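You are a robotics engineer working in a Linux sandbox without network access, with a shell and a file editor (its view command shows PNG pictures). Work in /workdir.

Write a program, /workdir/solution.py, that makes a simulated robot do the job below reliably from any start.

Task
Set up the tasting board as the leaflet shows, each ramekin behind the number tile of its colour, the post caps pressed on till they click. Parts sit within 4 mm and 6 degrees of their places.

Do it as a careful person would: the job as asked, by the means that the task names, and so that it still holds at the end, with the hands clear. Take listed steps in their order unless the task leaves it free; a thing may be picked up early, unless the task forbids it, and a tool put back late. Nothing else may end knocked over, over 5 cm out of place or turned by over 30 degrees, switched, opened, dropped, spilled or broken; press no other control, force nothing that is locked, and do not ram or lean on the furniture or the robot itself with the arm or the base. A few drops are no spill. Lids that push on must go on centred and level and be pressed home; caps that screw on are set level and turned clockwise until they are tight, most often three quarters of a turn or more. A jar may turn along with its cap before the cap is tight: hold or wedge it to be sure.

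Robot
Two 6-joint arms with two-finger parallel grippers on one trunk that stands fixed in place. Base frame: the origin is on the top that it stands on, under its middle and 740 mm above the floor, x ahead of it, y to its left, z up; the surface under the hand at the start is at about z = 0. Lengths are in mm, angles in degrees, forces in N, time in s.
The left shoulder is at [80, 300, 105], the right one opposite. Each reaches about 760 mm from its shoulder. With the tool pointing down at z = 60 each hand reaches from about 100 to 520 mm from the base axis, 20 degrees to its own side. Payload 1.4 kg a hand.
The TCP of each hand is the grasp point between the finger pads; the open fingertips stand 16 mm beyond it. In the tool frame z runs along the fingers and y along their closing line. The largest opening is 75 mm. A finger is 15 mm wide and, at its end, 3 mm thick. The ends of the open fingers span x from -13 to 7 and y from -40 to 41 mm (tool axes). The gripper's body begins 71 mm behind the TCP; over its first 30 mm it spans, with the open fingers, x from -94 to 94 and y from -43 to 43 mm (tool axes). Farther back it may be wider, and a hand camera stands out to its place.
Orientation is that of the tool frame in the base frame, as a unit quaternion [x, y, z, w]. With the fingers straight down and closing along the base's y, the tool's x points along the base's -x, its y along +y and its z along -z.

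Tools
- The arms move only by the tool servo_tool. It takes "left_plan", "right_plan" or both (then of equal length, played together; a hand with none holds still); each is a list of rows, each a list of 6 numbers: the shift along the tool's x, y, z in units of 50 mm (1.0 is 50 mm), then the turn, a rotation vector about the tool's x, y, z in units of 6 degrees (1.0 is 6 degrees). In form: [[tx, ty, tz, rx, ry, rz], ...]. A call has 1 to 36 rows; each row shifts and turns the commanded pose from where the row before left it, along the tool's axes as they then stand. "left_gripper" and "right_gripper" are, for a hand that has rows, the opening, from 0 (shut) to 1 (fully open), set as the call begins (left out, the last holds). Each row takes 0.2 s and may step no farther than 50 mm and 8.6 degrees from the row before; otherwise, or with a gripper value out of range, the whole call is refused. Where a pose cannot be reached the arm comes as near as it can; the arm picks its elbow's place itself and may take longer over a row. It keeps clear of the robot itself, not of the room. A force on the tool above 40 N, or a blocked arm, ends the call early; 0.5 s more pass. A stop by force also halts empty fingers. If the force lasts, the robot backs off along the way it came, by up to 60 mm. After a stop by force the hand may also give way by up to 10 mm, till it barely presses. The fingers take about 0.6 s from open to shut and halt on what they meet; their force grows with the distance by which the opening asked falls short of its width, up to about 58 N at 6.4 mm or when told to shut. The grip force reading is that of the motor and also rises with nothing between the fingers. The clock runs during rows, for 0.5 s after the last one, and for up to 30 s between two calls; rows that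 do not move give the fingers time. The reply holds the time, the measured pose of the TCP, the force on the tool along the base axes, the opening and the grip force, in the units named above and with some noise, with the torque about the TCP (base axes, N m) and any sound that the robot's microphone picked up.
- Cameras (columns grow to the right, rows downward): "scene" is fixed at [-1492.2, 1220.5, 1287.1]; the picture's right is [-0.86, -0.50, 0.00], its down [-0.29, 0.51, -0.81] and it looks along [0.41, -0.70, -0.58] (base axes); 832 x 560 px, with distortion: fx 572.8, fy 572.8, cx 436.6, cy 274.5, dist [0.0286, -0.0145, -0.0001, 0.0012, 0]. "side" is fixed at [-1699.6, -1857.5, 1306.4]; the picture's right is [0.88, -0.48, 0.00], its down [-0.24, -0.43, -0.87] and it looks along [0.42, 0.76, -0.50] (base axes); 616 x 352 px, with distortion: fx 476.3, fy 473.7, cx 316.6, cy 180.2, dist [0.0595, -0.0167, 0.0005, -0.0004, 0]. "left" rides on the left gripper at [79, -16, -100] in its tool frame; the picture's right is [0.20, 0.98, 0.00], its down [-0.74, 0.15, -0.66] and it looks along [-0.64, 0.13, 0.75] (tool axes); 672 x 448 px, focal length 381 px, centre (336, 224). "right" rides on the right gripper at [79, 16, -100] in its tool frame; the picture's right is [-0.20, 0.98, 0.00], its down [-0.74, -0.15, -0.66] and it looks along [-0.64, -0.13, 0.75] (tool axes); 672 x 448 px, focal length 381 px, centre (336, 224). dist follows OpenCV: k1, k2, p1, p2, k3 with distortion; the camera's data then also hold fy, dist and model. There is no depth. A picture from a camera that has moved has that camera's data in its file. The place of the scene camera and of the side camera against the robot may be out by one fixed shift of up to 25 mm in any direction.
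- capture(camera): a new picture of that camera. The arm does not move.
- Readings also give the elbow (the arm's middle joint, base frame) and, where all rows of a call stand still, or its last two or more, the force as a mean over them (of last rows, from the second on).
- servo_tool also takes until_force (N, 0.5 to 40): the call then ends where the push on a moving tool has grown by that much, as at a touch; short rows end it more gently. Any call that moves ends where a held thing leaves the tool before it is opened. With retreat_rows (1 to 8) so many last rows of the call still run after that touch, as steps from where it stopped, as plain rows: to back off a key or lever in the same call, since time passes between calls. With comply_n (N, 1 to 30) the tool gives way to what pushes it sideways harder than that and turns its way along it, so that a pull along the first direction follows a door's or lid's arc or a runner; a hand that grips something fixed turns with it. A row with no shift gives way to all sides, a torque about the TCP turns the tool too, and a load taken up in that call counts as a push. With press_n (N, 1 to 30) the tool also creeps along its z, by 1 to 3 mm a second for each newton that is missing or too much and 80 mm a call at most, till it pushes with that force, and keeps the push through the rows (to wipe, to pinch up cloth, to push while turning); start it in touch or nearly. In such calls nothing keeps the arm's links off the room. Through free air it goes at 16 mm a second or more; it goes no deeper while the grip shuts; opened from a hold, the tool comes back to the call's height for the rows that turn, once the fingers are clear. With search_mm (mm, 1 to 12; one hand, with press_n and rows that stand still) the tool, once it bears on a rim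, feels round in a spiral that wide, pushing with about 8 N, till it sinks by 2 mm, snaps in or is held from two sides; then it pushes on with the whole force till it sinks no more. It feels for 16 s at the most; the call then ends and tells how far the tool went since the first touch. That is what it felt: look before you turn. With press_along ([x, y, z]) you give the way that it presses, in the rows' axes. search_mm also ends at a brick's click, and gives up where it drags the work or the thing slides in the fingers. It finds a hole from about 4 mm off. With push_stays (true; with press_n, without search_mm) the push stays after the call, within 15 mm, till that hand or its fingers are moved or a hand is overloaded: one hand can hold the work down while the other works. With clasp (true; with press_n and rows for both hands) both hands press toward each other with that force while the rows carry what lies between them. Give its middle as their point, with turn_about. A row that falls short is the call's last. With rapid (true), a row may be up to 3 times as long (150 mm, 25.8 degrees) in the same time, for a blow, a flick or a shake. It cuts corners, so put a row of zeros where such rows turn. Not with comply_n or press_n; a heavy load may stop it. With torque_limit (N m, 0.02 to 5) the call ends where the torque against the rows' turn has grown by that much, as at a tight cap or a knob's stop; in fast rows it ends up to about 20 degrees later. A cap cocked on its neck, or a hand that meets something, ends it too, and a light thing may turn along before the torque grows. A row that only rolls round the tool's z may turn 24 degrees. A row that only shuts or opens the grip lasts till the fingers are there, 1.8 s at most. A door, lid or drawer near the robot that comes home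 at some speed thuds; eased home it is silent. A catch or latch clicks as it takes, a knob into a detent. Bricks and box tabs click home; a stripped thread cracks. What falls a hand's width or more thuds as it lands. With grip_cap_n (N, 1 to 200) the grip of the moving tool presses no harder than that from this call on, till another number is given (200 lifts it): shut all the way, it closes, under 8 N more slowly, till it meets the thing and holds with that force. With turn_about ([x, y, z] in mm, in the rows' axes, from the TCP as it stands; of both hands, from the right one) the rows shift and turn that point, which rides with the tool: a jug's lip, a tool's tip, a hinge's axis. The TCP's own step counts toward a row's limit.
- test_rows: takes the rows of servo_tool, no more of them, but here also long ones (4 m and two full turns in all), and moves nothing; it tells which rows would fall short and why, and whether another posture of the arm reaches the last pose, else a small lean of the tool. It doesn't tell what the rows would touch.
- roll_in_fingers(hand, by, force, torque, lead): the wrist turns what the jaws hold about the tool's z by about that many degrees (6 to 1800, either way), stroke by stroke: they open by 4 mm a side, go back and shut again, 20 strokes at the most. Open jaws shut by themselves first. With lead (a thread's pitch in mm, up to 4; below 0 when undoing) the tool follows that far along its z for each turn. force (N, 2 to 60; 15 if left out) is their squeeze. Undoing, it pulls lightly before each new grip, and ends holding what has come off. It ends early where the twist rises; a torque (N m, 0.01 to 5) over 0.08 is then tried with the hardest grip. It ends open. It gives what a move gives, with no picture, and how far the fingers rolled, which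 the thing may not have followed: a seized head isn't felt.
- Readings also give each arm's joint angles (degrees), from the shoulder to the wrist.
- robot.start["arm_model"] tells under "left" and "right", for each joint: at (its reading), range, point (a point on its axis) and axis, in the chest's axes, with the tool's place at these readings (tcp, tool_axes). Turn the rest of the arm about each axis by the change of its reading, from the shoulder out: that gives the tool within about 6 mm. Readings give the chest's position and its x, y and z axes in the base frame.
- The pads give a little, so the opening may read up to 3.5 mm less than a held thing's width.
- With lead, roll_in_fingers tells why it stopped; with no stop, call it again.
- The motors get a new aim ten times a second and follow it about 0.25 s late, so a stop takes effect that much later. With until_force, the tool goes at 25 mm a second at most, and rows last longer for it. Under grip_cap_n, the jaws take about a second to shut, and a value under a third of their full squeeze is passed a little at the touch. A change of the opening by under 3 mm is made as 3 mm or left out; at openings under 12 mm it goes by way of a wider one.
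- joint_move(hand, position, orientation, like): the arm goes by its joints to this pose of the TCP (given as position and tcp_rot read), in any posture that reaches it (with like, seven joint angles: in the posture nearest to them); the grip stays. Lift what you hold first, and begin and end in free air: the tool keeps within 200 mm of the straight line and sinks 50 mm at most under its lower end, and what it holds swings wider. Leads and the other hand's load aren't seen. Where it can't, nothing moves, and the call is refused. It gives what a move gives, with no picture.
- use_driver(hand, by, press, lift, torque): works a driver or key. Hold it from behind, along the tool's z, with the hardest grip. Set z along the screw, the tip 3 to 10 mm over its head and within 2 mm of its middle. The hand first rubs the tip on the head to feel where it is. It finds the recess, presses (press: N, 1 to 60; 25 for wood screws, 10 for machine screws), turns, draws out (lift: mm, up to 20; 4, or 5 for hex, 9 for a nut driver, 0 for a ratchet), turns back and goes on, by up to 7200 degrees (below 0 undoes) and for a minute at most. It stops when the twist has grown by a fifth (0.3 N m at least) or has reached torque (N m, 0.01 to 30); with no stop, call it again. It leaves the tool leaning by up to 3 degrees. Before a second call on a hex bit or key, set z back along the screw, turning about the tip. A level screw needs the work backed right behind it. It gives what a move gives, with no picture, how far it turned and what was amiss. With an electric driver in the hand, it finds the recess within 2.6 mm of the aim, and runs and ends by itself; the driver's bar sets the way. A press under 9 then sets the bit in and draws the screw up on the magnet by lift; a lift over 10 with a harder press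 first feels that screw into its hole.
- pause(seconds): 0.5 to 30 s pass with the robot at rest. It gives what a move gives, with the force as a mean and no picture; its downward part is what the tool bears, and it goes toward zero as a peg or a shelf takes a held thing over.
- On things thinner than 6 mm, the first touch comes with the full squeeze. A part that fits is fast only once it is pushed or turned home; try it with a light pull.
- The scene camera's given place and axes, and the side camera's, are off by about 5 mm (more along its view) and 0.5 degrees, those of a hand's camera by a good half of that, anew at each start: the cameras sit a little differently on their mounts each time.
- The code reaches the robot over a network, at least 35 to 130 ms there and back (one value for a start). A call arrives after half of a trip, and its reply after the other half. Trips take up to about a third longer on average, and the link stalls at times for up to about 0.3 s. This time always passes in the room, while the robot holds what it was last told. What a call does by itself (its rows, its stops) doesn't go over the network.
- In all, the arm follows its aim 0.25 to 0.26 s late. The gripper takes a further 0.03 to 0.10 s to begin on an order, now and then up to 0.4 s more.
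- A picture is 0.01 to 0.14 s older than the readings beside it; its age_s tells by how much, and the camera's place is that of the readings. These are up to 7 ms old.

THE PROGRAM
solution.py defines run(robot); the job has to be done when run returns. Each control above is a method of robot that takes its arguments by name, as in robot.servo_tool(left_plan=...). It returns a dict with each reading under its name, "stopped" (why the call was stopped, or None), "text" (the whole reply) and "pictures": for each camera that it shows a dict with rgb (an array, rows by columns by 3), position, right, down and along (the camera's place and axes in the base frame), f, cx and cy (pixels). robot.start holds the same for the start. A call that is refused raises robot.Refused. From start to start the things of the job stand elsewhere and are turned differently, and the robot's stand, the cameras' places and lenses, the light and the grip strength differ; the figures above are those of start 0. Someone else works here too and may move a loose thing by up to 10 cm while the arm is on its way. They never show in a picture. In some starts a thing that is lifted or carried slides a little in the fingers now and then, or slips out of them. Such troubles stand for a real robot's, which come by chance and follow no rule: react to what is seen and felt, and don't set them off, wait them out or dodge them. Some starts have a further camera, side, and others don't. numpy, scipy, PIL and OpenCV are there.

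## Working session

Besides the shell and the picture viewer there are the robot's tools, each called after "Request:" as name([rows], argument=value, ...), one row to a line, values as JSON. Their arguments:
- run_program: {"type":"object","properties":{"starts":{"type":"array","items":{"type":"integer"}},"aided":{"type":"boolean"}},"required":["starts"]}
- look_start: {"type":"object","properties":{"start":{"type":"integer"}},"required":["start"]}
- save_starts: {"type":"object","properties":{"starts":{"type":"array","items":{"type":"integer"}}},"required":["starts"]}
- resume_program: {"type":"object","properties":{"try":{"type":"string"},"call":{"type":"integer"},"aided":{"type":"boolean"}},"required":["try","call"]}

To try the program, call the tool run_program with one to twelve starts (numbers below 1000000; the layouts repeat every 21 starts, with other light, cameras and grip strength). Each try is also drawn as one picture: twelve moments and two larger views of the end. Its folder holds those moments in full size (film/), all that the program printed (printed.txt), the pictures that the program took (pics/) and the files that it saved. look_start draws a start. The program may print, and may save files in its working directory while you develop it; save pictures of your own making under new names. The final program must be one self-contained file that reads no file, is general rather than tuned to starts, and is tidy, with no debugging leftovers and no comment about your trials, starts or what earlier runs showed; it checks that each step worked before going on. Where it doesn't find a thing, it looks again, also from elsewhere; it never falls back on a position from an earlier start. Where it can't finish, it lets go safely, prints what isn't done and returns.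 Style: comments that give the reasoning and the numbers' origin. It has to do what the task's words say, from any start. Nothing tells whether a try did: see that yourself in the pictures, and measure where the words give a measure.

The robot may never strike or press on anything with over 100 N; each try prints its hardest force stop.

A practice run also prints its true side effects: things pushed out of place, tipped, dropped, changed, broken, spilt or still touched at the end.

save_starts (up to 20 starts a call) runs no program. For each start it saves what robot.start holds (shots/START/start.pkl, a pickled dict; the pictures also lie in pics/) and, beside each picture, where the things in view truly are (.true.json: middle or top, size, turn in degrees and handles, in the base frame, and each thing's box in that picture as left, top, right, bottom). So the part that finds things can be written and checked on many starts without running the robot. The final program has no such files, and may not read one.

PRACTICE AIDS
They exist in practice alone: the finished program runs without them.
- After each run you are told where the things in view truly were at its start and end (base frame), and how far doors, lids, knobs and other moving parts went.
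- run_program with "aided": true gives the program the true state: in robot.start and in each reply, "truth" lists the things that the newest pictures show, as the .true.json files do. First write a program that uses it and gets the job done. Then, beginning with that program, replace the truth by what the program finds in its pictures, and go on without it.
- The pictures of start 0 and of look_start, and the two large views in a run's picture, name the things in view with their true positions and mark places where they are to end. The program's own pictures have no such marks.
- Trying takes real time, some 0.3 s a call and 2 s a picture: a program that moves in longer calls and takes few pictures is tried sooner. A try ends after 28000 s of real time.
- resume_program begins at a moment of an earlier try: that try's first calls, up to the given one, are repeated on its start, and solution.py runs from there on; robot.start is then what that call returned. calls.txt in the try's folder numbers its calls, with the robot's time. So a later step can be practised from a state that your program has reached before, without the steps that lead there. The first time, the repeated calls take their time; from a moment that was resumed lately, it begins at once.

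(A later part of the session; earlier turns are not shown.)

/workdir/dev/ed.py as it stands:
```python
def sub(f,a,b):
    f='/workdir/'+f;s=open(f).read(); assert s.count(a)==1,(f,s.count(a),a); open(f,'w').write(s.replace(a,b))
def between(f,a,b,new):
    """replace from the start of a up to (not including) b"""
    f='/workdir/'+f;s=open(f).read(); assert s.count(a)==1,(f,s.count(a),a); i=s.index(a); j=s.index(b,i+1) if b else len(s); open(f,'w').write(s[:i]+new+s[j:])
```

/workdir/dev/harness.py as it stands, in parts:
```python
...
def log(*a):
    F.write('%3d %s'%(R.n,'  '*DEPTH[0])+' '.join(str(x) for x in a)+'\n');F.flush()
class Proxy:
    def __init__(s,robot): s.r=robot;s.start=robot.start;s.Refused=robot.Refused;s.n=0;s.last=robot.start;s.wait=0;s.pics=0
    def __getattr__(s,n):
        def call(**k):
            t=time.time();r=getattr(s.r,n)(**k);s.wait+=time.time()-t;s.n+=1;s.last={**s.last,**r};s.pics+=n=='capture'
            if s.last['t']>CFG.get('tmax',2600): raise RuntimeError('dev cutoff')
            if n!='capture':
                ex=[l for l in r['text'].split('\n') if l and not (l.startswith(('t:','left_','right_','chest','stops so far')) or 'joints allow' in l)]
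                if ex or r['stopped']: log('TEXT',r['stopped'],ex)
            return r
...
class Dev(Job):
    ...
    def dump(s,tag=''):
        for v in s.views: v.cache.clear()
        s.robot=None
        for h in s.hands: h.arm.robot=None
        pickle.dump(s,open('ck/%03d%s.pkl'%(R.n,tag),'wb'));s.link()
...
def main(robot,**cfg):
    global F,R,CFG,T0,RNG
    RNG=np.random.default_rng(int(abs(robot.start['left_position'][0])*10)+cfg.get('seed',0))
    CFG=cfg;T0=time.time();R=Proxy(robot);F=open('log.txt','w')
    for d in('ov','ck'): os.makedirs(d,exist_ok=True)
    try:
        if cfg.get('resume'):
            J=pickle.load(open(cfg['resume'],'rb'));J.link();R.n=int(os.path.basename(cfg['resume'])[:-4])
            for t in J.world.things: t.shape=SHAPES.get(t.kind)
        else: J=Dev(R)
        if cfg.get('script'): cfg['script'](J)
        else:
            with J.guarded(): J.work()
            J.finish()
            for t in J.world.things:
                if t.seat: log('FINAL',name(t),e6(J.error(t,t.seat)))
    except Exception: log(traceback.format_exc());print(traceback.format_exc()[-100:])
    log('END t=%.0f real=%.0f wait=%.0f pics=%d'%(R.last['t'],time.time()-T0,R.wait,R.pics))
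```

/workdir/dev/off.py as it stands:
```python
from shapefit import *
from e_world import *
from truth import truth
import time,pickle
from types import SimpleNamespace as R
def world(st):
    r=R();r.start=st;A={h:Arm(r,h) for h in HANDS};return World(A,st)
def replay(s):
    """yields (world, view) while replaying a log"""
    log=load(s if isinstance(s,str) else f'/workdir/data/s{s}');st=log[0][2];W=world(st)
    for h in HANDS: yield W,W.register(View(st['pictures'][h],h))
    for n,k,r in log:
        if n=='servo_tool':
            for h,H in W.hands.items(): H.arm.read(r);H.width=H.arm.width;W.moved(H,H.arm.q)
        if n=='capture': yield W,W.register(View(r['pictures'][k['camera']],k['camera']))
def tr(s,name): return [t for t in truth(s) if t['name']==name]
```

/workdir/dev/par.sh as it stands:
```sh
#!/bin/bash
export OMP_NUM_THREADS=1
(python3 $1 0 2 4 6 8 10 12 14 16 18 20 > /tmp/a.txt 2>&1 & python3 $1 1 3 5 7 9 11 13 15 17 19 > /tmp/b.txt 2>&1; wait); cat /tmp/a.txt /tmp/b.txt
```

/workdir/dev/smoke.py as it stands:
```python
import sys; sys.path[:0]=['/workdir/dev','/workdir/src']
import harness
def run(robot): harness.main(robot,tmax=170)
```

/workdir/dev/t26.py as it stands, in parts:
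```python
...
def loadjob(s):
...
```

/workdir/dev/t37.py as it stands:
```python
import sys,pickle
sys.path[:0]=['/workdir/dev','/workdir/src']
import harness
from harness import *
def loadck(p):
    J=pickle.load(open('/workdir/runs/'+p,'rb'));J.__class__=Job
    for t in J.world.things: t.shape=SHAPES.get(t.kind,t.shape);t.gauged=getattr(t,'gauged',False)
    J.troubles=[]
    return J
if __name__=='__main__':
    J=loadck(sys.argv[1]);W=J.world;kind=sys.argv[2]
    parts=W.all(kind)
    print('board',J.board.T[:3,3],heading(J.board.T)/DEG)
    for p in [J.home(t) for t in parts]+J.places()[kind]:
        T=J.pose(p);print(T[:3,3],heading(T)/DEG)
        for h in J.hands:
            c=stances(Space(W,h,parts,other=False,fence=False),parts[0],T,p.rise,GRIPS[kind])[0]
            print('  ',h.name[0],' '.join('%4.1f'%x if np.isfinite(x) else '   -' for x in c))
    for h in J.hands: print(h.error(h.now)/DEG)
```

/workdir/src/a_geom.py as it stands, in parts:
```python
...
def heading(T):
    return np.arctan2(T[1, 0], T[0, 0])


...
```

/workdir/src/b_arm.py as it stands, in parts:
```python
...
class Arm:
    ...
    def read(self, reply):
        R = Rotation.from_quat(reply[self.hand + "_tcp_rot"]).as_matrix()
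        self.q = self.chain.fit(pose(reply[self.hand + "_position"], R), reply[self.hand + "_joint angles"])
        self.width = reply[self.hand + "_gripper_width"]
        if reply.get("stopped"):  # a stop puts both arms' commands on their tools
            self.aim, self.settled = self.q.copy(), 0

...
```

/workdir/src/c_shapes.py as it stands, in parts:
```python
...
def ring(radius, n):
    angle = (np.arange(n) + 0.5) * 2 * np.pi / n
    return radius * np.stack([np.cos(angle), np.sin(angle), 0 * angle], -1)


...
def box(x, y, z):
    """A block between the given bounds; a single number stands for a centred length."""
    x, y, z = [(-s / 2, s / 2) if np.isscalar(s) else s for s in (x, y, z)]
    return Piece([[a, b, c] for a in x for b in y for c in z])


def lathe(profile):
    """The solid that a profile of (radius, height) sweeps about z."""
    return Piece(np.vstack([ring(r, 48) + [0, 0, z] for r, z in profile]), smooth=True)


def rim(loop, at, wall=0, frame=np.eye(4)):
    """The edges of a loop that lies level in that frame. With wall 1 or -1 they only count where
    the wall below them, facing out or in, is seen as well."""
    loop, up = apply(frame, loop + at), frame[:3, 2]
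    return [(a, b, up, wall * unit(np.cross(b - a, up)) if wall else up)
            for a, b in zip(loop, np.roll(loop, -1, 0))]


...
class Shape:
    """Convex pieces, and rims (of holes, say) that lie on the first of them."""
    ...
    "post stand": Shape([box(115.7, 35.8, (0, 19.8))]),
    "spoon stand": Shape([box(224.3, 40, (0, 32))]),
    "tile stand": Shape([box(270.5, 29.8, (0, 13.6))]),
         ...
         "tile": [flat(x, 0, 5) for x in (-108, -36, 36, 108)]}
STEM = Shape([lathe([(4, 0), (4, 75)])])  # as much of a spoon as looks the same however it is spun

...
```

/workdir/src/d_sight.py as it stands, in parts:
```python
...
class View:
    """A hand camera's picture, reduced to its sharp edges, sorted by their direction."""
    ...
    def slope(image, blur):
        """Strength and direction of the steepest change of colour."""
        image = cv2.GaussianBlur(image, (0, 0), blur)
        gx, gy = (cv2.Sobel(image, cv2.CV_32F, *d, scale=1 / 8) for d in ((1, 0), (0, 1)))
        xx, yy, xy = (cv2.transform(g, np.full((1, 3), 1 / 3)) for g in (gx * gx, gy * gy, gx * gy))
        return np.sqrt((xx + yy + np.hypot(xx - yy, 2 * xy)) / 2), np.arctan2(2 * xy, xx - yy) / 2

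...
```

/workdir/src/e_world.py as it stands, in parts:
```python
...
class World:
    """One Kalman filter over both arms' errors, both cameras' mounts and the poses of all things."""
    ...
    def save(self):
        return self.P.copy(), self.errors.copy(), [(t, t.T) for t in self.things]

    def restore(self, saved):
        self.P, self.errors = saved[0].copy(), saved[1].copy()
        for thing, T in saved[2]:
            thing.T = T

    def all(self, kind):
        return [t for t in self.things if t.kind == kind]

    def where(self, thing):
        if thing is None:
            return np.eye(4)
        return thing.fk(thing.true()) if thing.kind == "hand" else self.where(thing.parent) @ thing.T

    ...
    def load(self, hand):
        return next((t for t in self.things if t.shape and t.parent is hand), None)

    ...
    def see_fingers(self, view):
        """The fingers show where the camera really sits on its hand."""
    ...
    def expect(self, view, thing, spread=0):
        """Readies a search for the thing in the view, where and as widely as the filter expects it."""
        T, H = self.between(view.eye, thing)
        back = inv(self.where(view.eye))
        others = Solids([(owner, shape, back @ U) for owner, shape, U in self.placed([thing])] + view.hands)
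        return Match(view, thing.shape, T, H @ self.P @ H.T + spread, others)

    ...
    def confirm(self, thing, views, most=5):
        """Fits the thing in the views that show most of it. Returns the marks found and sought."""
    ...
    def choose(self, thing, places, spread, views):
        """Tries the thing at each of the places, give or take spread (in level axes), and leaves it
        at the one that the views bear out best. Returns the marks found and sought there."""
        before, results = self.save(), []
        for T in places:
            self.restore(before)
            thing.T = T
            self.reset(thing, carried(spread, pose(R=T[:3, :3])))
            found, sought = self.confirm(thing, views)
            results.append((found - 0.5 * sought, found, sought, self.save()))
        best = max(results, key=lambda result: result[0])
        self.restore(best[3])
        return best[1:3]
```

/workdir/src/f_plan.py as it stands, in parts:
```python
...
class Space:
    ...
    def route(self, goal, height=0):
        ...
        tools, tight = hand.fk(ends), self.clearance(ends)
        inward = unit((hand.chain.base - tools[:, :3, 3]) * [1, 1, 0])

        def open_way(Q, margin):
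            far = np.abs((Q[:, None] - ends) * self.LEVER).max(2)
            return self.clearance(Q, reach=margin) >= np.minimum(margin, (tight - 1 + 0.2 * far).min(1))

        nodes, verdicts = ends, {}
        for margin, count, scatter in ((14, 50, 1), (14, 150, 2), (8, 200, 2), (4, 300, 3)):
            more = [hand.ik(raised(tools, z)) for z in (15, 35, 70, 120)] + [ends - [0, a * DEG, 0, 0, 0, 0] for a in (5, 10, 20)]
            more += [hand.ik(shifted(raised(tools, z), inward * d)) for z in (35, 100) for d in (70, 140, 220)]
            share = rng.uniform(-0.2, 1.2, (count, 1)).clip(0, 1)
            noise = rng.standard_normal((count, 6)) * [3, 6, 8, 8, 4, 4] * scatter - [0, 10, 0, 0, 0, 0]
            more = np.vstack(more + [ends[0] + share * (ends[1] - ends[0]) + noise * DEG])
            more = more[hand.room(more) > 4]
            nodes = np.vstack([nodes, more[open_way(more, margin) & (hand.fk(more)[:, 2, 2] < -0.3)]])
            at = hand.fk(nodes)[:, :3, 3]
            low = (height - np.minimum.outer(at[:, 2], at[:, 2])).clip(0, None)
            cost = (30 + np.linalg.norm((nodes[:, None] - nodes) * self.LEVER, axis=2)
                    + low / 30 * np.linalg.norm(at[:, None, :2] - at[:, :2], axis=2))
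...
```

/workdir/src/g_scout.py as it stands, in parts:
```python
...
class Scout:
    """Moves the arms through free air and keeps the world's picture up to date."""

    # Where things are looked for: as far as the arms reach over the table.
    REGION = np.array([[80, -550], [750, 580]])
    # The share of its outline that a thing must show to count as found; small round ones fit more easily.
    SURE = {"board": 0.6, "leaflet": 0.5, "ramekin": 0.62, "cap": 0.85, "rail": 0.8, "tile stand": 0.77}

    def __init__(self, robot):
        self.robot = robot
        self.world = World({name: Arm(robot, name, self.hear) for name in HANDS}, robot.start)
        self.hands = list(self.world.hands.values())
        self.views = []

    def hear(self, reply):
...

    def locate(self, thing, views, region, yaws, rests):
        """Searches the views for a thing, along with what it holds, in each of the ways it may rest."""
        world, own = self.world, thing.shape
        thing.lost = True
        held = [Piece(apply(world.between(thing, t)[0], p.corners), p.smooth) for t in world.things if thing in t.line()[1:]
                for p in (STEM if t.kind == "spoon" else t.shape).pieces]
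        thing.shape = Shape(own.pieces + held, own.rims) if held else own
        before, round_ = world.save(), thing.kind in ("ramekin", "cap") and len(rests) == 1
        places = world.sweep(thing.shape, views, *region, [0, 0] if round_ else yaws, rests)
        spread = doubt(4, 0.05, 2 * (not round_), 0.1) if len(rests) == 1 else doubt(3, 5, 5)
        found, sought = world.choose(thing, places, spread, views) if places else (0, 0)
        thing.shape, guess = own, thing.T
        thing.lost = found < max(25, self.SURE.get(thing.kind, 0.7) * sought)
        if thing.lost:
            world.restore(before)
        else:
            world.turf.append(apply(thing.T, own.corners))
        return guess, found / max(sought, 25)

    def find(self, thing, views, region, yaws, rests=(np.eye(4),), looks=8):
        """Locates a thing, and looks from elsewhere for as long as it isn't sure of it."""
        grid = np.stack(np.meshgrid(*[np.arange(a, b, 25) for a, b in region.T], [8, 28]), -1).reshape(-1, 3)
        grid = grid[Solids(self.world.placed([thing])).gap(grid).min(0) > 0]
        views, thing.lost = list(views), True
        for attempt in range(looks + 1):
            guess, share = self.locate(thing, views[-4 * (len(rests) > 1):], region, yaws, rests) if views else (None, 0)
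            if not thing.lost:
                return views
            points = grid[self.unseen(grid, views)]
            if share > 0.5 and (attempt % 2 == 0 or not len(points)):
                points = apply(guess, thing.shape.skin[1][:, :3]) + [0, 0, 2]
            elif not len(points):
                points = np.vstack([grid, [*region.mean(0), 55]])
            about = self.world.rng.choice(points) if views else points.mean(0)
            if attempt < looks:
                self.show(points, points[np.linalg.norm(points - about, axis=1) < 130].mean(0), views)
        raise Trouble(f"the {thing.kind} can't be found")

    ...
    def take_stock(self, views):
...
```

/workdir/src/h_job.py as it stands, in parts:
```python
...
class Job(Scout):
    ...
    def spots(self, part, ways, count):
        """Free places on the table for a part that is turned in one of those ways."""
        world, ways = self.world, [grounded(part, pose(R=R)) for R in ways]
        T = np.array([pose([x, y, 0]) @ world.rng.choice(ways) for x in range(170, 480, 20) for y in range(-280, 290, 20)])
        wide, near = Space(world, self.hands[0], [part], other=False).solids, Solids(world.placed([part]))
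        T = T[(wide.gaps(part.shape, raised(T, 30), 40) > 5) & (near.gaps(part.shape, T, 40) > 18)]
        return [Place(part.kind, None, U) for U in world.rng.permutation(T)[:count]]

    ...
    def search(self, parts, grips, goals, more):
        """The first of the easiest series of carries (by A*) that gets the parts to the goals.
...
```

```bash
cd /workdir && cat > /tmp/e5.py <<'EOF'
import sys;sys.path.insert(0,'/workdir/dev')
from ed import *
f='src/f_plan.py'
sub(f,"(8, 200, 2), (4, 300, 3)):","(8, 200, 2), (4, 300, 3), (min(3, tight.min() - 2), 200, 2)):")
sub(f,"share = rng.uniform(-0.2, 1.2, (count, 1)).clip(0, 1)","share = (rng.uniform(-0.2, 1.2, (count, 1)) + rng.normal(0, 0.25 * (scatter - 1), (count, 6))).clip(0, 1)")
f='src/h_job.py'
sub(f,"""for x in range(170, 480, 20) for y in range(-280, 290, 20)])
""","""for x in range(190, 500, 20) for y in range(-400, 410, 20)
                      if all(np.linalg.norm([x, y, 0] - hand.chain.base) > 220 for hand in self.hands)])
""")
sub(f,"Free places on the table for a part that","Free places on the table, away from the arms' feet, for a part that")
EOF
python3 /tmp/e5.py; cd dev; export K="[('post','lie'),('spoon','lie'),('tile','lie'),('ramekin','up')]"; timeout 570 ./par.sh t52.py | sort | grep -v "takes 0" | grep "NOWAY\|!!\|rror" | cut -c1-130; cp smoke.py ../solution.py
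```

```text
ramekin up 13 at [451. 184.]B yaw 105  Rra135 Rra48 !!the right arm finds no way !!the right arm finds no way !!the right arm find
ramekin up 18 at [ 416. -108.]B yaw -75  Rra126 !!the right arm finds no way Rra54F 14s
tile lie 0 at [344.  40.] yaw -120   NOWAY takes 29 free 47 near board:6 1s
tile lie 12 at [275. -33.] yaw 130   NOWAY takes 34 free 51 near tile stand:23 board:31 tile:35 2s
tile lie 7 at [287.   9.]B yaw 91  Lti90 !!the left arm finds no way Lti54(0.5)F 18s
tile lie 8 at [247.  62.] yaw -146  Lti90 Lti54 !!the left arm finds no way !!the left arm finds no way !!the left arm finds no wa
```

```bash
cd /workdir && cat > solution.py <<'EOF'
import sys; sys.path[:0]=['/workdir/dev','/workdir/src']
import harness
def run(robot): harness.main(robot,tmax=330,drops=dict(ramekin=3))
EOF
```

```text
(no output)
```

Request:
run_program(starts=[13], aided=true)

```text
start 13: the program ran to its end; ended at 118 s after 48 calls; force stops 0; side effects: none; picture: runs/021_start13/film.png
truly, at the start (base frame, mm): tasting board middle [435.0, 34.0, 12.0], turned -76.0 degrees; tasting ramekin middle [389.0, 274.0, 17.0], turned -75.0 degrees; number tile middle [217.0, 44.0, 23.0], turned -92.0 degrees; tasting spoon middle [363.0, -321.0, 70.0], turned -78.0 degrees; tasting ramekin middle [308.0, 253.0, 17.0], turned -71.0 degrees; number tile middle [212.0, -100.0, 23.0], turned -92.0 degrees; tasting spoon middle [422.0, -302.0, 70.0], turned -8.0 degrees; tasting ramekin middle [436.0, 395.0, 17.0], turned -45.0 degrees; number tile middle [220.0, 116.0, 23.0], turned -92.0 degrees; tasting spoon middle [480.0, -297.0, 70.0], turned -78.0 degrees; tasting ramekin middle [276.0, 347.0, 17.0], turned -79.0 degrees; number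 tile middle [214.0, -28.0, 23.0], turned -92.0 degrees; tasting spoon middle [539.0, -285.0, 70.0], turned -78.0 degrees; rail post middle [390.0, -239.0, 49.0], turned -58.0 degrees; rail post middle [451.0, -201.0, 49.0], turned -58.0 degrees; spoon rail middle [319.0, -12.0, 6.0], turned -75.0 degrees
truly, at the end (base frame, mm): tasting board middle [435.0, 34.0, 12.0], turned -76.0 degrees; tasting ramekin middle [389.0, 274.0, 17.0], turned -75.0 degrees; number tile middle [217.0, 44.0, 23.0], turned -92.0 degrees; tasting spoon middle [363.0, -321.0, 70.0], turned -78.0 degrees; tasting ramekin middle [308.0, 253.0, 17.0], turned -71.0 degrees; number tile middle [212.0, -100.0, 23.0], turned -92.0 degrees; tasting spoon middle [422.0, -302.0, 70.0], turned -8.0 degrees; tasting ramekin middle [436.0, 395.0, 17.0], turned -45.0 degrees; number tile middle [220.0, 116.0, 23.0], turned -92.0 degrees; tasting spoon middle [480.0, -297.0, 70.0], turned -78.0 degrees; tasting ramekin middle [276.0, 347.0, 17.0], turned -79.0 degrees; number tile middle [214.0, -28.0, 23.0], turned -92.0 degrees; tasting spoon middle [539.0, -285.0, 70.0], turned -78.0 degrees; rail post middle [390.0, -239.0, 49.0], turned -58.0 degrees; rail post middle [451.0, -201.0, 49.0], turned -58.0 degrees; spoon rail middle [319.0, -12.0, 6.0], turned -75.0 degrees
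Not in place: every part; the spoon stand can't be found
```

```bash
cd /workdir && grep -v "follow\|grip" runs/021_start13/log.txt | grep "locate ->\|find\|LOOK" | cut -c1-150 | head -60; ls runs/021_start13/pics | head -40 | tr '\n' ' '
```

```text
 30 find leaflet
 30   locate -> (np.float64(0.7), array([518.71,  51.68,  -0.01]))
 30 find rail
 30   locate -> (np.float64(0.82), array([320.49,  -6.54,   0.13]))
 30 find tile stand
 30   locate -> (np.float64(0.81), array([216.69,  12.76,  -0.01]))
 30 find post stand
 30   locate -> (np.float64(0.8), array([ 422.37, -215.27,    0.05]))
 30 find spoon stand
 30   locate -> (np.float64(0.51), array([ 451.86, -295.94,   -0.08]))
 32   LOOK r tile:71/85 tileS:46/51 postS:42/48 post:24/25  
 32   locate -> (np.float64(0.34), array([105.36, 574.76,  -0.  ]))
 34   LOOK l   
 34   locate -> (np.float64(0.36), array([118.75, 596.87,   0.  ]))
 36   LOOK r board:27/28  
 36   locate -> (np.float64(0.33), array([113.64, 581.53,   0.  ]))
 38   LOOK r post:52/109! board:31/61 postS:23/34 post:12/13  
 38   locate -> (np.float64(0.32), array([120.48, 596.66,   0.  ]))
 40   LOOK l   
 40   locate -> (np.float64(0.37), array([120.18, 594.04,   0.  ]))
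 42   LOOK l   
 42   locate -> (np.float64(0.38), array([114.33, 604.48,   0.  ]))
 44   LOOK r   
 44   locate -> (np.float64(0.44), array([ 451.94, -295.75,   -0.05]))
 46   LOOK r   
 46   locate -> (np.float64(0.31), array([118.99, 595.66,   0.  ]))
000_left.json 000_left.png 000_right.json 000_right.png 000_scene.json 000_scene.png 000_side.json 000_side.png 010_left.json 010_left.png 013_left.json 013_left.png 015_left.json 015_left.png 018_left.json 018_left.png 020_left.json 020_left.png 023_left.json 023_left.png 025_right.json 025_right.png 028_right.json 028_right.png 030_right.json 030_right.png 033_right.json 033_right.png 035_right.json 035_right.png 038_right.json 038_right.png 041_right.json 041_right.png 044_left.json 044_left.png 047_right.json 047_right.png 050_right.json 050_right.png 
```

```bash
cd /workdir && df -h . | tail -1; du -sh runs; python3 - <<'EOF'
import cv2,numpy as np
d='runs/021_start13/pics/'
ims=[cv2.imread(d+n)[::-1,::-1] for n in('025_right.png','035_right.png','038_right.png','041_right.png')]
cv2.imwrite('/tmp/a.png',np.vstack([np.hstack(ims[:2]),np.hstack(ims[2:])]))
EOF
```

```text
/dev/vda        252G   13G   69G  16% /
11G	runs
```

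View /tmp/a.png

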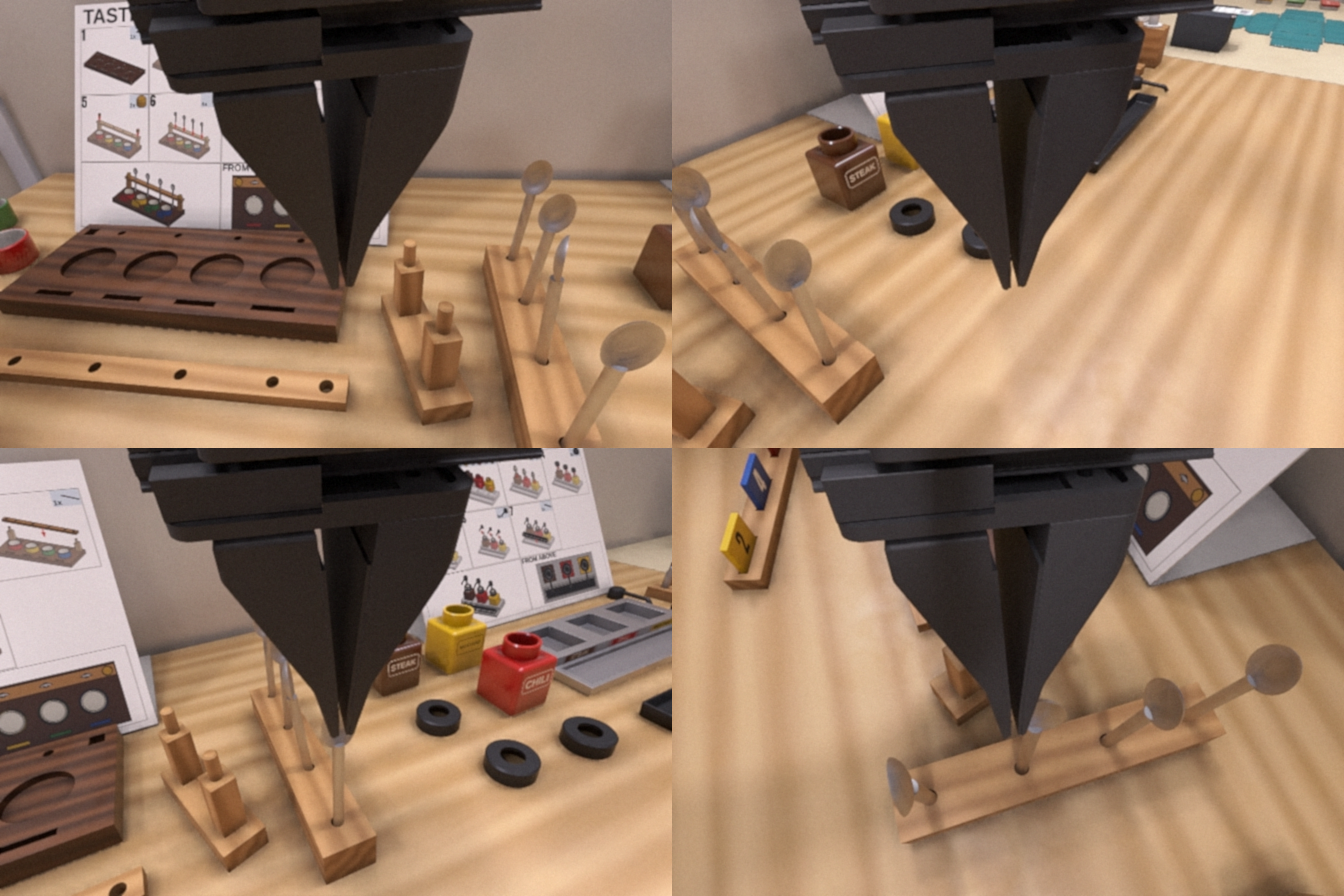

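```bash
cd /workdir && cat dev/data.py; ls runs | tr '\n' ' '; grep -l "w{s}.pkl\|w%d.pkl" dev/*.py; cd dev; python3 - <<'EOF'
from t37 import *
d='../runs/021_start13/pics/';out=[]
for n in('025_right.png','035_right.png','038_right.png','041_right.png'):
    rgb=cv2.imread(d+n)[:,:,::-1]
    v=View(dict(rgb=rgb,f=381.,cx=336.,cy=224.,right=[1,0,0],down=[0,1,0],along=[0,0,1],position=[0,0,0]),'left')
    image=np.log(rgb.astype(np.float32)+30);fine=v.slope(image,.8)[0];print(np.median(fine))
    im=rgb[:,:,::-1].copy();im[tuple(v.pixels.T)]=(255,0,0);out.append(im[::-1,::-1])
cv2.imwrite('/tmp/a.png',np.vstack([np.hstack(out[:2]),np.hstack(out[2:])]))
EOF
```

```text
import sys;sys.path.insert(0,'/workdir/src')
from d_sight import *
from logw import load
def pics(d):
    log=load(d if isinstance(d,str) else f'/workdir/data/s{d}');st=log[0][2];last=st
    out=[(h,st['pictures'][h],st) for h in HANDS]
    for n,k,r in log:
        if n in('servo_tool','pause'): last=r
        if n=='capture': out.append((k['camera'],r['pictures'][k['camera']],last))
    return st,out
def up(rgb,k=2): return cv2.resize(rgb[:,:,::-1],None,fx=k,fy=k,interpolation=cv2.INTER_CUBIC)
def dots(im,uv,c,k=2):
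    for u in np.round((uv+.5)*k-.5).astype(int):
        if 0<=u[1]<im.shape[0] and 0<=u[0]<im.shape[1]: im[u[1]:u[1]+max(1,k//2),u[0]:u[0]+max(1,k//2)]=c
def grid(ims,cols,name='a',flip=True):
    ims=[i[::-1,::-1] if flip else i for i in ims]
    while len(ims)%cols: ims.append(np.zeros_like(ims[0]))
    cv2.imwrite(f'/workdir/view/{name}.png',np.vstack([np.hstack(ims[i:i+cols]) for i in range(0,len(ims),cols)]))
003_start0 004_start0 005_start0 006_start0 007_start0 007_start1 007_start10 007_start2 007_start3 007_start4 007_start5 007_start6 007_start7 007_start8 007_start9 008_start11 008_start12 008_start13 008_start14 008_start15 008_start16 008_start17 008_start18 008_start19 008_start20 009_start7 010_start7 011_start7 012_start7 013_start7 014_start3 014_start7 015_start0 015_start3 015_start4 015_start7 016_start0 016_start3 016_start4 016_start7 017_start0 017_start3 017_start7 019_start7 020_start0 020_start1 020_start10 020_start11 020_start2 020_start3 020_start4 020_start5 020_start6 020_start7 020_start8 020_start9 021_start13 dev/t25.py
dev/t26.py
0.012510378
0.008441968
0.012145059
0.008096687
```

View /tmp/a.png

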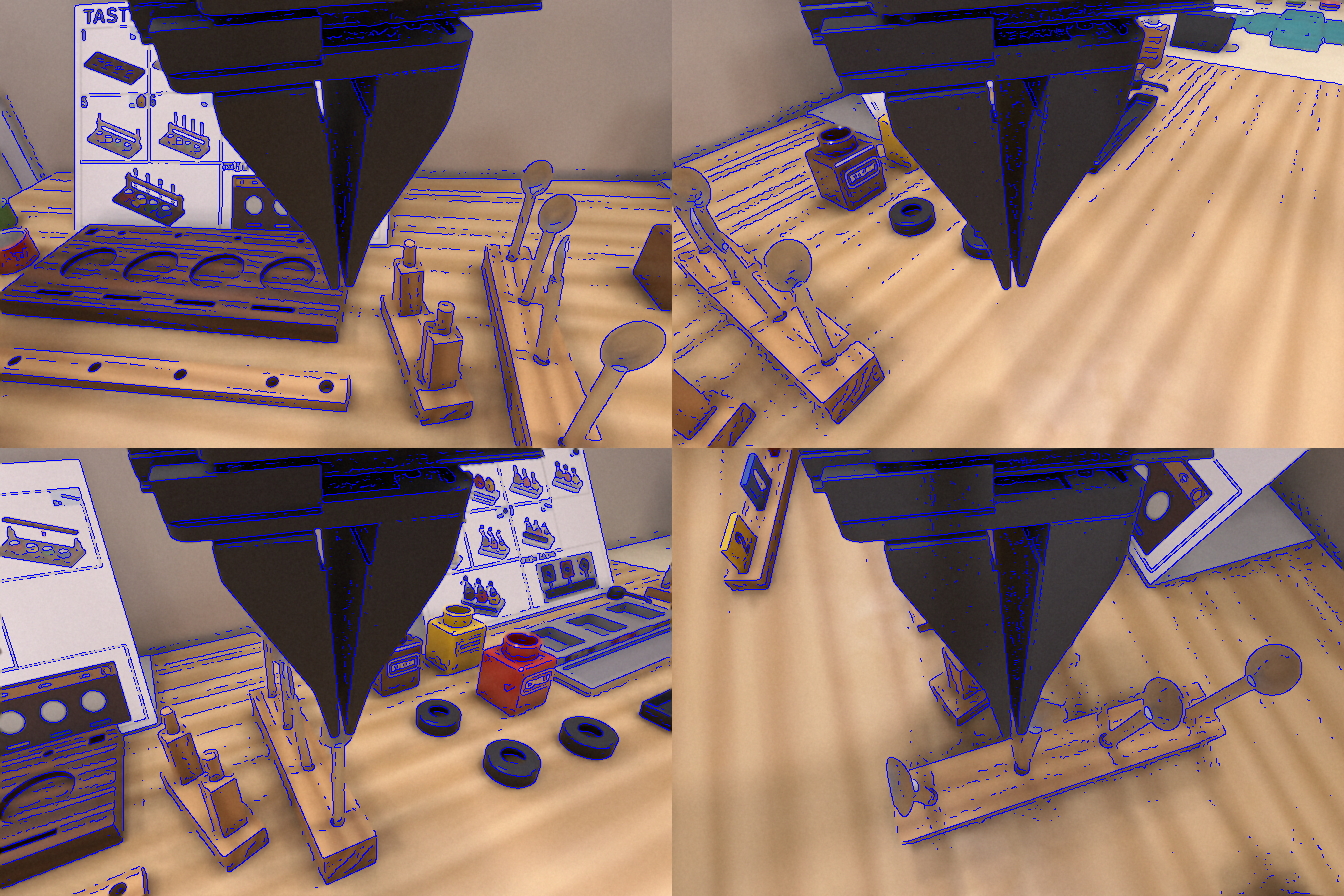

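```bash
cd /workdir && cat dev/t25.py dev/logw.py dev/truth.py; ls -la data | head -5; ls runs/008_start13
```

```text
from off import *
from g_scout import *
from t17 import things
class Off(Scout):
    def __init__(s,n):
        s.views=[]
        for i,(W,v) in enumerate(replay(n)):
            if i<2 or i in(5,11): W.see_fingers(v)
            if i>1: s.views.append(v)
        s.world=W;s.hands=list(W.hands.values());s.msg=''
    def peer(s,*a): s.msg+=' PEER';return None
    def locate(s,t,*a):
        r=super().locate(t,*a);s.msg+=' %s%.2f'%(t.kind[:2],r[1])
        if t.lost and r[1]>.5: s.msg+='!';t.T=r[0];t.lost=False
        return r
    def tint(s,t,v):
        h=super().tint(t,v);s.msg+=' %d'%h;return h
if __name__=='__main__':
  for s in map(int,sys.argv[1:]):
    t=time.time();S=Off(s);S.take_stock(S.views[:]);W=S.world
    print(s,S.msg,'spins',[int(heading(t.T)/DEG) for t in W.all('spoon')],[t.colour for t in W.all('tile')],'%.0fs'%(time.time()-t),flush=True)
    for v in S.views: v.cache={}
    pickle.dump((W,S.views,S.board),open(f'/workdir/data/w{s}.pkl','wb'))
import pickle,numpy as np
class Log:
    def __init__(s,robot):
        s.r=robot;s.start=robot.start;s.Refused=robot.Refused;s.f=open('log.pkl','wb');s.n=0;pickle.dump(('start',{},robot.start),s.f)
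    def __getattr__(s,n):
        def call(**k):
            r=getattr(s.r,n)(**k);s.n+=1;pickle.dump((n,k,r),s.f);s.f.flush();return r
        return call
    def note(s,k,v): pickle.dump(('note',k,v),s.f);s.f.flush()
def load(d):
    f=open(d+'/log.pkl','rb');o=[]
    while 1:
        try:o.append(pickle.load(f))
        except EOFError:return o
import json,glob,pickle
def truth(s):
    out=[]
    for f in sorted(glob.glob(f'/workdir/shots/{s}/pics/*.true.json')):
        for t in json.load(open(f))['things']:
            if not any(o['name']==t['name'] and o['centre']==t['centre'] for o in out): out.append(t)
    return out
if __name__=='__main__':
    for s in range(21):
        st=pickle.load(open(f'/workdir/shots/{s}/start.pkl','rb'))
        print('==',s,[k for k in ('scene','side','left','right') if k in st['pictures']], st['left_position'],st['right_position'], st['pictures']['scene']['position'], st['pictures']['scene']['rgb'].shape, st['pictures']['left']['rgb'].shape, st['pictures']['left']['f'])
        T=truth(s)
        for n in sorted(set(t['name'] for t in T)):
            L=[t for t in T if t['name']==n]
            print('  ',n,L[0]['size'],L[0]['foot_top_z'],' '.join('(%d,%d,%d|%d)'%(*t['centre'],t['yaw']) for t in L))
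total 653656
drwxr-xr-x  2 agent agent     4096 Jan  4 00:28 .
drwxr-xr-x 13 agent agent     4096 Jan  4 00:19 ..
-rw-r--r--  1 agent agent   232508 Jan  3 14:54 meas.pkl
-rw-r--r--  1 agent agent 42841258 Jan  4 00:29 spoons0.pkl
calls.txt
film.png
log.pkl
printed.txt
solution.py
```

```bash
cd /workdir/dev && for n in $(seq 0 20); do ln -sfn $(ls -d /workdir/runs/00[78]_start$n) /workdir/data/s$n; done; sed -i 's/A={h:Arm(r,h) for h in HANDS}/A={h:Arm(r,h,None) for h in HANDS}/' off.py; cat > t25.py <<'EOF'
from off import *
from g_scout import *
class Off(Scout):
    def __init__(s,n):
        s.views=[]
        for i,(W,v) in enumerate(replay(n)):
            if i<2 or i in(5,11): W.see_fingers(v)
            if i>1: s.views.append(v)
        s.world=W;s.hands=list(W.hands.values());s.msg=''
    def peer(s,*a): s.msg+=' PEER';return None
    def locate(s,t,*a):
        W=s.world;res=[]
        def conf(th,*b,**k):
            r=World.confirm(W,th,*b,**k);res.append((r,th.T[:2,3].copy(),th));return r
        W.confirm=conf
        r=super().locate(t,*a);del W.confirm
        false=max([f/max(n,25) for (f,n),p,th in res if th is t and np.linalg.norm(p-r[0][:2,3])>8]+[0])
        s.msg+=' %s%02d/%02d'%(t.kind[:2],100*r[1],100*false)
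        if t.lost: s.msg+='!';t.T=r[0];t.lost=False
        if 'stand' in t.kind:
            b=W.save();f,n=W.confirm(t,a[0]);W.restore(b);s.msg+='(%02d)'%(100*f/n)
        return r
if __name__=='__main__':
  for s in map(int,sys.argv[1:]):
    t=time.time();S=Off(s);S.take_stock(S.views[:]);W=S.world
    sp=[]
    for p in W.all('spoon'):
        T=W.where(p);c=sorted(tr(s,'tasting spoon'),key=lambda u:np.linalg.norm(u['centre'][:2]-T[:2,3]))
        sp.append(int((heading(T)/DEG-c[0]['yaw']+180)%360-180) if c and np.linalg.norm(c[0]['centre'][:2]-T[:2,3])<25 else None)
    print('%2d'%s,S.msg,*sp,flush=True)
    for v in S.views: v.cache={}
    pickle.dump((W,S.views,S.board),open(f'/workdir/data/w{s}.pkl','wb'))
EOF
timeout 575 ./par.sh t25.py | sort -n
```

```text
 0  le69/55 ra96/71 ti86/67(82) po85/35(90) sp88/63(92) ra81/87 ra75/88 ra73/87 ra87/39 ca100/100 ca100/48 0 1 0 0
 1  le78/65 ra92/67 ti87/60(88) po90/59(92) sp77/48(94) ra84/77 ra77/76 ra76/76 ra76/35 ca100/100 ca100/51 0 2 -6 2
 2  le80/63 ra96/69 ti90/67(91) po88/49(91) sp86/67(92) ra83/83 ra83/75 ra75/75 ra75/40 ca99/100 ca100/41 0 0 0 0
 3  le72/73 ra82/56 ti87/72(86) po85/38(85) sp73/55(87) ra83/71 ra71/69 ra68/63 ra63/34 ca100/100 ca100/68 0 1 0 1
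 4  le77/67 ra92/68 ti87/66(88) po82/44(82) sp78/54(89) ra73/83 ra75/83 ra77/83 ra83/35 ca100/100 ca100/54 0 0 -1 -1
 5  le81/64 ra94/76 ti84/67(81) po86/47(85) sp58/35!(86) ra86/77 ra78/74 ra69/73 ra74/39 ca100/100 ca100/45 0 0 0 4
 6  le76/55 ra93/72 ti85/64(83) po88/37(89) sp79/57(91) ra75/80 ra79/80 ra81/59 ra59/38! ca100/100 ca100/48 0 0 0 1
 7  le74/52 ra93/77 ti89/64(91) po87/59(89) sp87/62(92) ra75/93 ra75/90 ra90/66 ra65/45 ca99/100 ca100/56 0 1 2 1
 8  le81/42 ra93/91 ti88/59(93) po88/41(89) sp75/64(93) ra84/83 ra77/80 ra79/80 ra80/36 ca100/100 ca100/54 0 0 0 0
 9  le69/57 ra79/63! ti79/67(79) po79/35(87) sp85/62(90) ra74/81 ra70/80 ra81/66 ra67/40 ca94/100 ca100/51 2 0 0 0
10  le77/68 ra91/69 ti88/66(90) po86/59(84) sp73/45(91) ra84/75 ra73/75 ra75/66 ra65/34 ca100/100 ca100/53 -1 1 2 2
11  le63/56 ra94/71 ti88/66(87) po86/41(86) sp70/52(86) ra78/88 ra88/74 ra74/74 ra74/47 ca100/100 ca100/51 0 -1 0 0
12  le72/54 ra86/63 ti76/58!(78) po81/37(89) sp71/48(83) ra81/73 ra74/70 ra70/66 ra67/48 ca99/96 ca96/49 1 3 5 3
13  le69/63 ra88/61 ti78/61(75) po78/41(83) sp50/38!(83) ra77/87 ra73/87 ra88/74 ra74/47 ca96/100 ca100/53 2 0 0 0
14  le72/66 ra87/65 ti84/67(81) po89/55(88) sp86/59(89) ra86/76 ra76/70 ra71/67 ra66/48 ca98/100 ca100/49 1 1 0 -1
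15  le79/65 ra97/71 ti92/70(93) po86/58(90) sp87/60(92) ra78/82 ra74/82 ra83/77 ra77/47 ca100/100 ca100/54 1 0 0 0
16  le82/81 ra91/63 ti85/66(87) po86/38(91) sp84/58(89) ra86/84 ra74/84 ra80/84 ra84/34 ca100/100 ca100/53 1 1 0 0
17  le83/73 ra93/64 ti85/60(85) po79/40(81) sp68/55!(91) ra71/73 ra77/67 ra71/67 ra67/36 ca100/100 ca100/60 0 0 -1 -2
18  le76/57 ra95/73 ti87/64(91) po88/40(92) sp83/65(92) ra91/78 ra76/78 ra74/77 ra77/36 ca100/100 ca100/56 0 -1 -2 0
19  le66/51 ra96/79 ti87/66(90) po86/46(91) sp87/57(92) ra80/88 ra80/88 ra88/77 ra76/41 ca100/100 ca100/55 1 2 1 0
20  le74/56 ra96/75 ti89/64(92) po88/51(92) sp75/58(91) ra78/87 ra87/77 ra77/72 ra72/42 ca100/100 ca100/50 1 0 -1 0
```

```bash
cd /workdir && cat > /tmp/e6.py <<'EOF'
import sys;sys.path.insert(0,'/workdir/dev')
from ed import *
f='src/c_shapes.py'
sub(f,'STEM = Shape([lathe([(4, 0), (4, 75)])])  # as much of a spoon as looks the same however it is spun','STEM = Shape([lathe([(4, 0), (4, 42)])])  # as much of a spoon as looks the same however it is spun or leans')
sub(f,'"spoon stand": Shape([box(224.3, 40, (0, 32))]),','"spoon stand": Shape([box(224.3, 40, (0, 32))], [rim(ring(4.6, 24), (x, 0, 32)) for x in (-90, -30, 30, 90)]),')
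EOF
python3 /tmp/e6.py; cd dev; timeout 575 ./par.sh t25.py | sort -n | awk '{print $1,$6,$13,$14,$15,$16}' | tr '\n' ';'
```

```text
0 sp84/55(92) 0 1 0 0;1 sp76/46(93) 0 2 -2 2;2 sp81/58(93) 0 0 0 0;3 sp72/52(86) 0 1 0 1;4 sp74/51(89) 0 0 -1 -1;5 sp63/40!(86) 0 0 0 5;6 sp78/53(90) 1 0 0 0;7 sp82/55(92) 0 1 2 1;8 sp78/58(93) 0 0 0 0;9 sp81/58(90) 2 0 0 0;10 sp74/45(91) 0 1 2 2;11 sp70/48(86) 0 -1 -1 1;12 sp71/46(82) 1 2 5 3;13 sp67/39!(83) 2 0 0 0;14 sp83/53(89) 1 1 0 0;15 sp83/53(92) 1 1 0 0;16 sp78/52(89) 3 1 0 0;17 sp69/50!(91) 0 0 0 -2;18 sp80/63(92) 0 -1 -2 0;19 sp85/51(92) 1 0 0 0;20 sp74/55(91) 0 0 0 0;
```

```bash
cd /workdir/dev && cat > t55.py <<'EOF'
from t26 import *
out=[]
for n in(3,6,10,12,14,7):
    J=loadjob(n);W=J.world;c=[]
    for t in W.all('ramekin'):
        for v in J.views:
            m=W.expect(v,t).run(W.rng)
            if m.sought>70 and hasattr(m,'marks'): c.append((m.share,m,v))
    c.sort(key=lambda a:a[0])
    for sh,m,v in (c[0],c[len(c)//2]):
        uv=m.marks[0];ctr=(uv.min(0)+uv.max(0))/2;k=280/np.ptp(uv,axis=0).max()
        A=np.array([[-k,0,165+k*ctr[0]],[0,-k,165+k*ctr[1]]]);im=cv2.warpAffine(v.rgb[:,:,::-1],A,(330,330),flags=cv2.INTER_CUBIC)
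        for p in v.points@A[:,:2].T+A[:,2]:
            if abs(p-165).max()<165: cv2.circle(im,tuple(p.astype(int)),0,(0,0,0),-1)
        for p,h in zip(uv@A[:,:2].T+A[:,2],m.marks[1]): cv2.circle(im,tuple(p.astype(int)),1,(0,255,0) if h else (255,0,255),-1)
        cv2.putText(im,'%d %.2f x%.1f'%(n,sh,k),(5,15),0,.5,(255,255,255));out.append(im)
cv2.imwrite('/tmp/a.png',np.vstack([np.hstack(out[i:i+4]) for i in(0,4,8)]))
EOF
python3 t55.py
```

```text
(no output)
```

View /tmp/a.png

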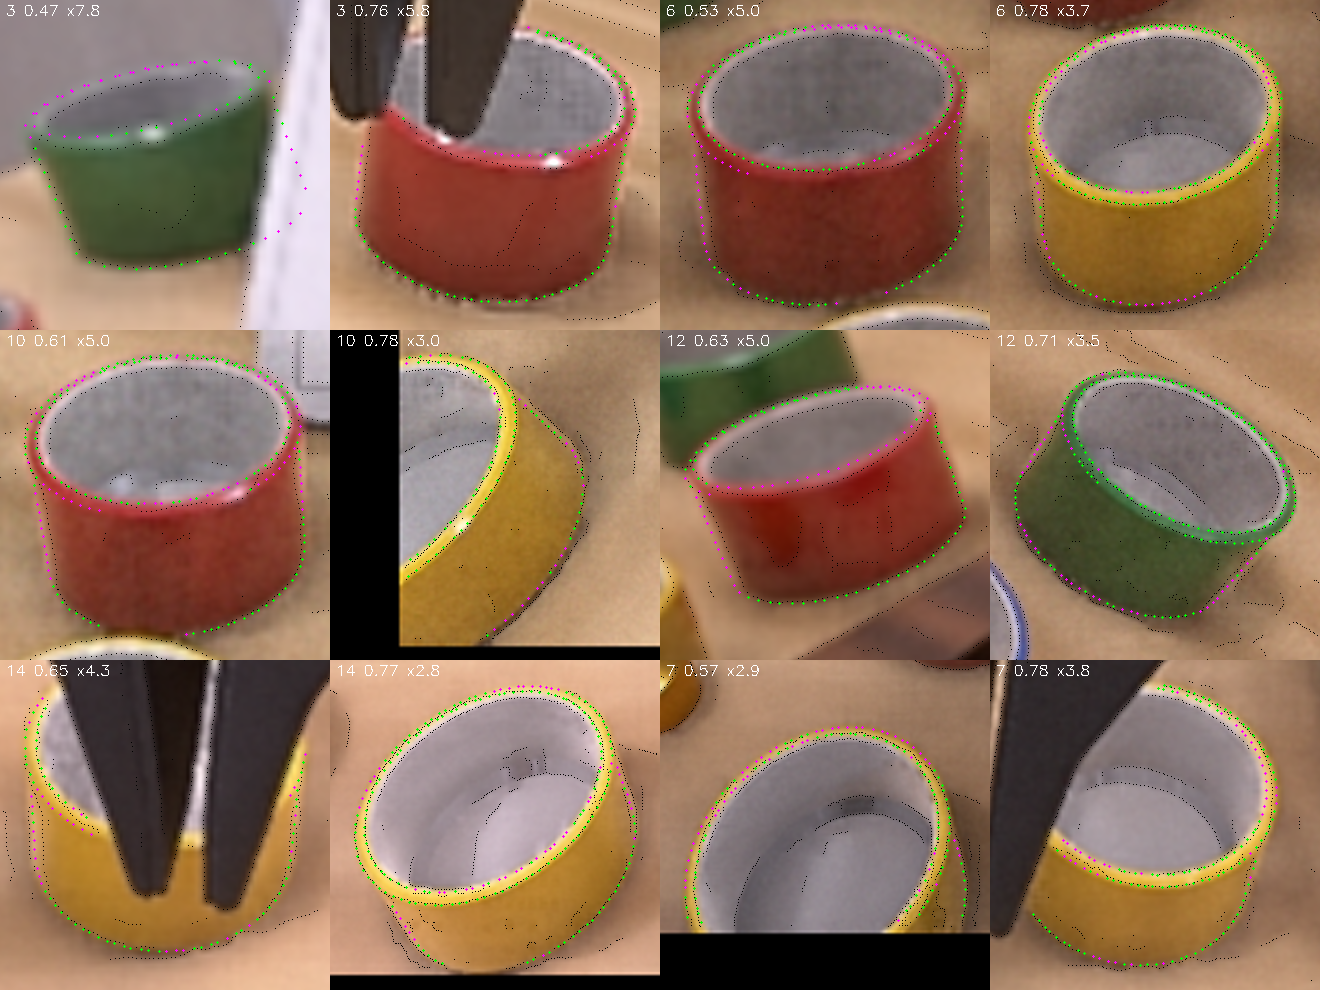

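```bash
cd /workdir && cat > /tmp/e7.py <<'EOF'
import sys;sys.path.insert(0,'/workdir/dev')
from ed import *
f='src/g_scout.py'
sub(f,'''"ramekin": 0.62, "cap": 0.85, "rail": 0.8, "tile stand": 0.77}''','''"ramekin": 0.6, "cap": 0.85, "rail": 0.81, "tile stand": 0.76, "spoon": 0.55}''')
sub(f,"def locate(self, thing, views, region, yaws, rests):","def locate(self, thing, views, region, yaws, rests, sure):")
sub(f,"max(25, self.SURE.get(thing.kind, 0.7) * sought)","max(25, sure * sought)")
sub(f,'''            guess, share = self.locate(thing, views[-4 * (len(rests) > 1):], region, yaws, rests) if views else (None, 0)
''','''            sure = self.SURE.get(thing.kind, 0.68) - 0.014 * attempt  # the more is seen, the likelier the best fit is it
            guess, share = self.locate(thing, views[-4 * (len(rests) > 1):], region, yaws, rests, sure) if views else (None, 0)
''')
sub('src/e_world.py',"found - 0.5 * sought","found - 0.42 * sought")
f='dev/harness.py'
sub(f,"s.wait=0;s.pics=0\n","s.wait=0;s.pics=0;s.rec('start',{},robot.start)\n"+'''    def rec(s,n,k,r):
        if isinstance(r,dict): r={**r,'pictures':{h:{**p,'rgb':cv2.imencode('.png',np.asarray(p['rgb']))[1]} for h,p in (r.get('pictures') or {}).items() if h in HANDS}}
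        if CFG.get('rec',1):
            with open('rec.pkl','ab') as f: pickle.dump((n,k,r),f)
''')
sub(f,"t=time.time();r=getattr(s.r,n)(**k);s.wait",'''t=time.time()
            try: r=getattr(s.r,n)(**k)
            except s.Refused as e: s.rec(n,k,str(e));raise
            s.rec(n,k,r);s.wait''')
sub(f,"    for d in('ov','ck'): os.makedirs(d,exist_ok=True)\n","    for d in('ov','ck','src'): os.makedirs(d,exist_ok=True)\n    for p in os.listdir('/workdir/src'):\n        if p.endswith('.py'): open('src/'+p,'w').write(open('/workdir/src/'+p).read())\n")
sub(f,"sys.path[:0]=['/workdir/dev','/workdir/src']","sys.path[:0]=['/workdir/dev',os.environ.get('SRC','/workdir/src')]")
open('/workdir/dev/replay.py','w').write('''"""replay.py RUN [N]: reruns the program on a run's recorded replies (SRC=run/src for its own source)"""
import sys,os,pickle,re
sys.path.insert(0,'/workdir/dev')
import harness
from harness import *
class Done(BaseException): pass
class Tape:
    class Refused(Exception): pass
    def __init__(s,run,stop=1e9):
        s.f=open('/workdir/runs/'+run+'/rec.pkl','rb');s.start=s.next()[2];s.n=0;s.stop=stop
    def next(s):
        try: n,k,r=pickle.load(s.f)
        except EOFError: raise Done('end')
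        if isinstance(r,dict):
            for p in r['pictures'].values(): p['rgb']=cv2.imdecode(p['rgb'],1)
        return n,k,r
    def __getattr__(s,name):
        def call(**k):
            if s.n>=s.stop: raise Done('stop')
            n,k0,r=s.next()
            if n!=name or set(k)!=set(k0): raise Done('diverged at %d'%s.n)
            if isinstance(r,str): raise s.Refused(r)
            s.n+=1;return r
        return call
def replay(run,stop=1e9,**more):
    cfg=eval('dict(%s)'%re.search(r'main\\(robot,?(.*)\\)',open('/workdir/runs/'+run+'/solution.py').read()).group(1))
    os.makedirs('/tmp/rp/'+run,exist_ok=True);os.chdir('/tmp/rp/'+run)
    try: harness.main(Tape(run,stop),**{**cfg,'rec':0,'ov':0,'ck':0,**more})
    except Done as e: print(e)
    return harness.JOB
if __name__=='__main__': replay(sys.argv[1],*map(int,sys.argv[2:]))
''')
sub(f,"else: J=Dev(R)","else: J=JOB=Dev(R)")
sub(f,"global F,R,CFG,T0,RNG","global F,R,CFG,T0,RNG,JOB")
EOF
python3 /tmp/e7.py; rm -rf runs/01[0-7]_*/ck runs/01[0-7]_*/ov
```

```text
(no output)
```

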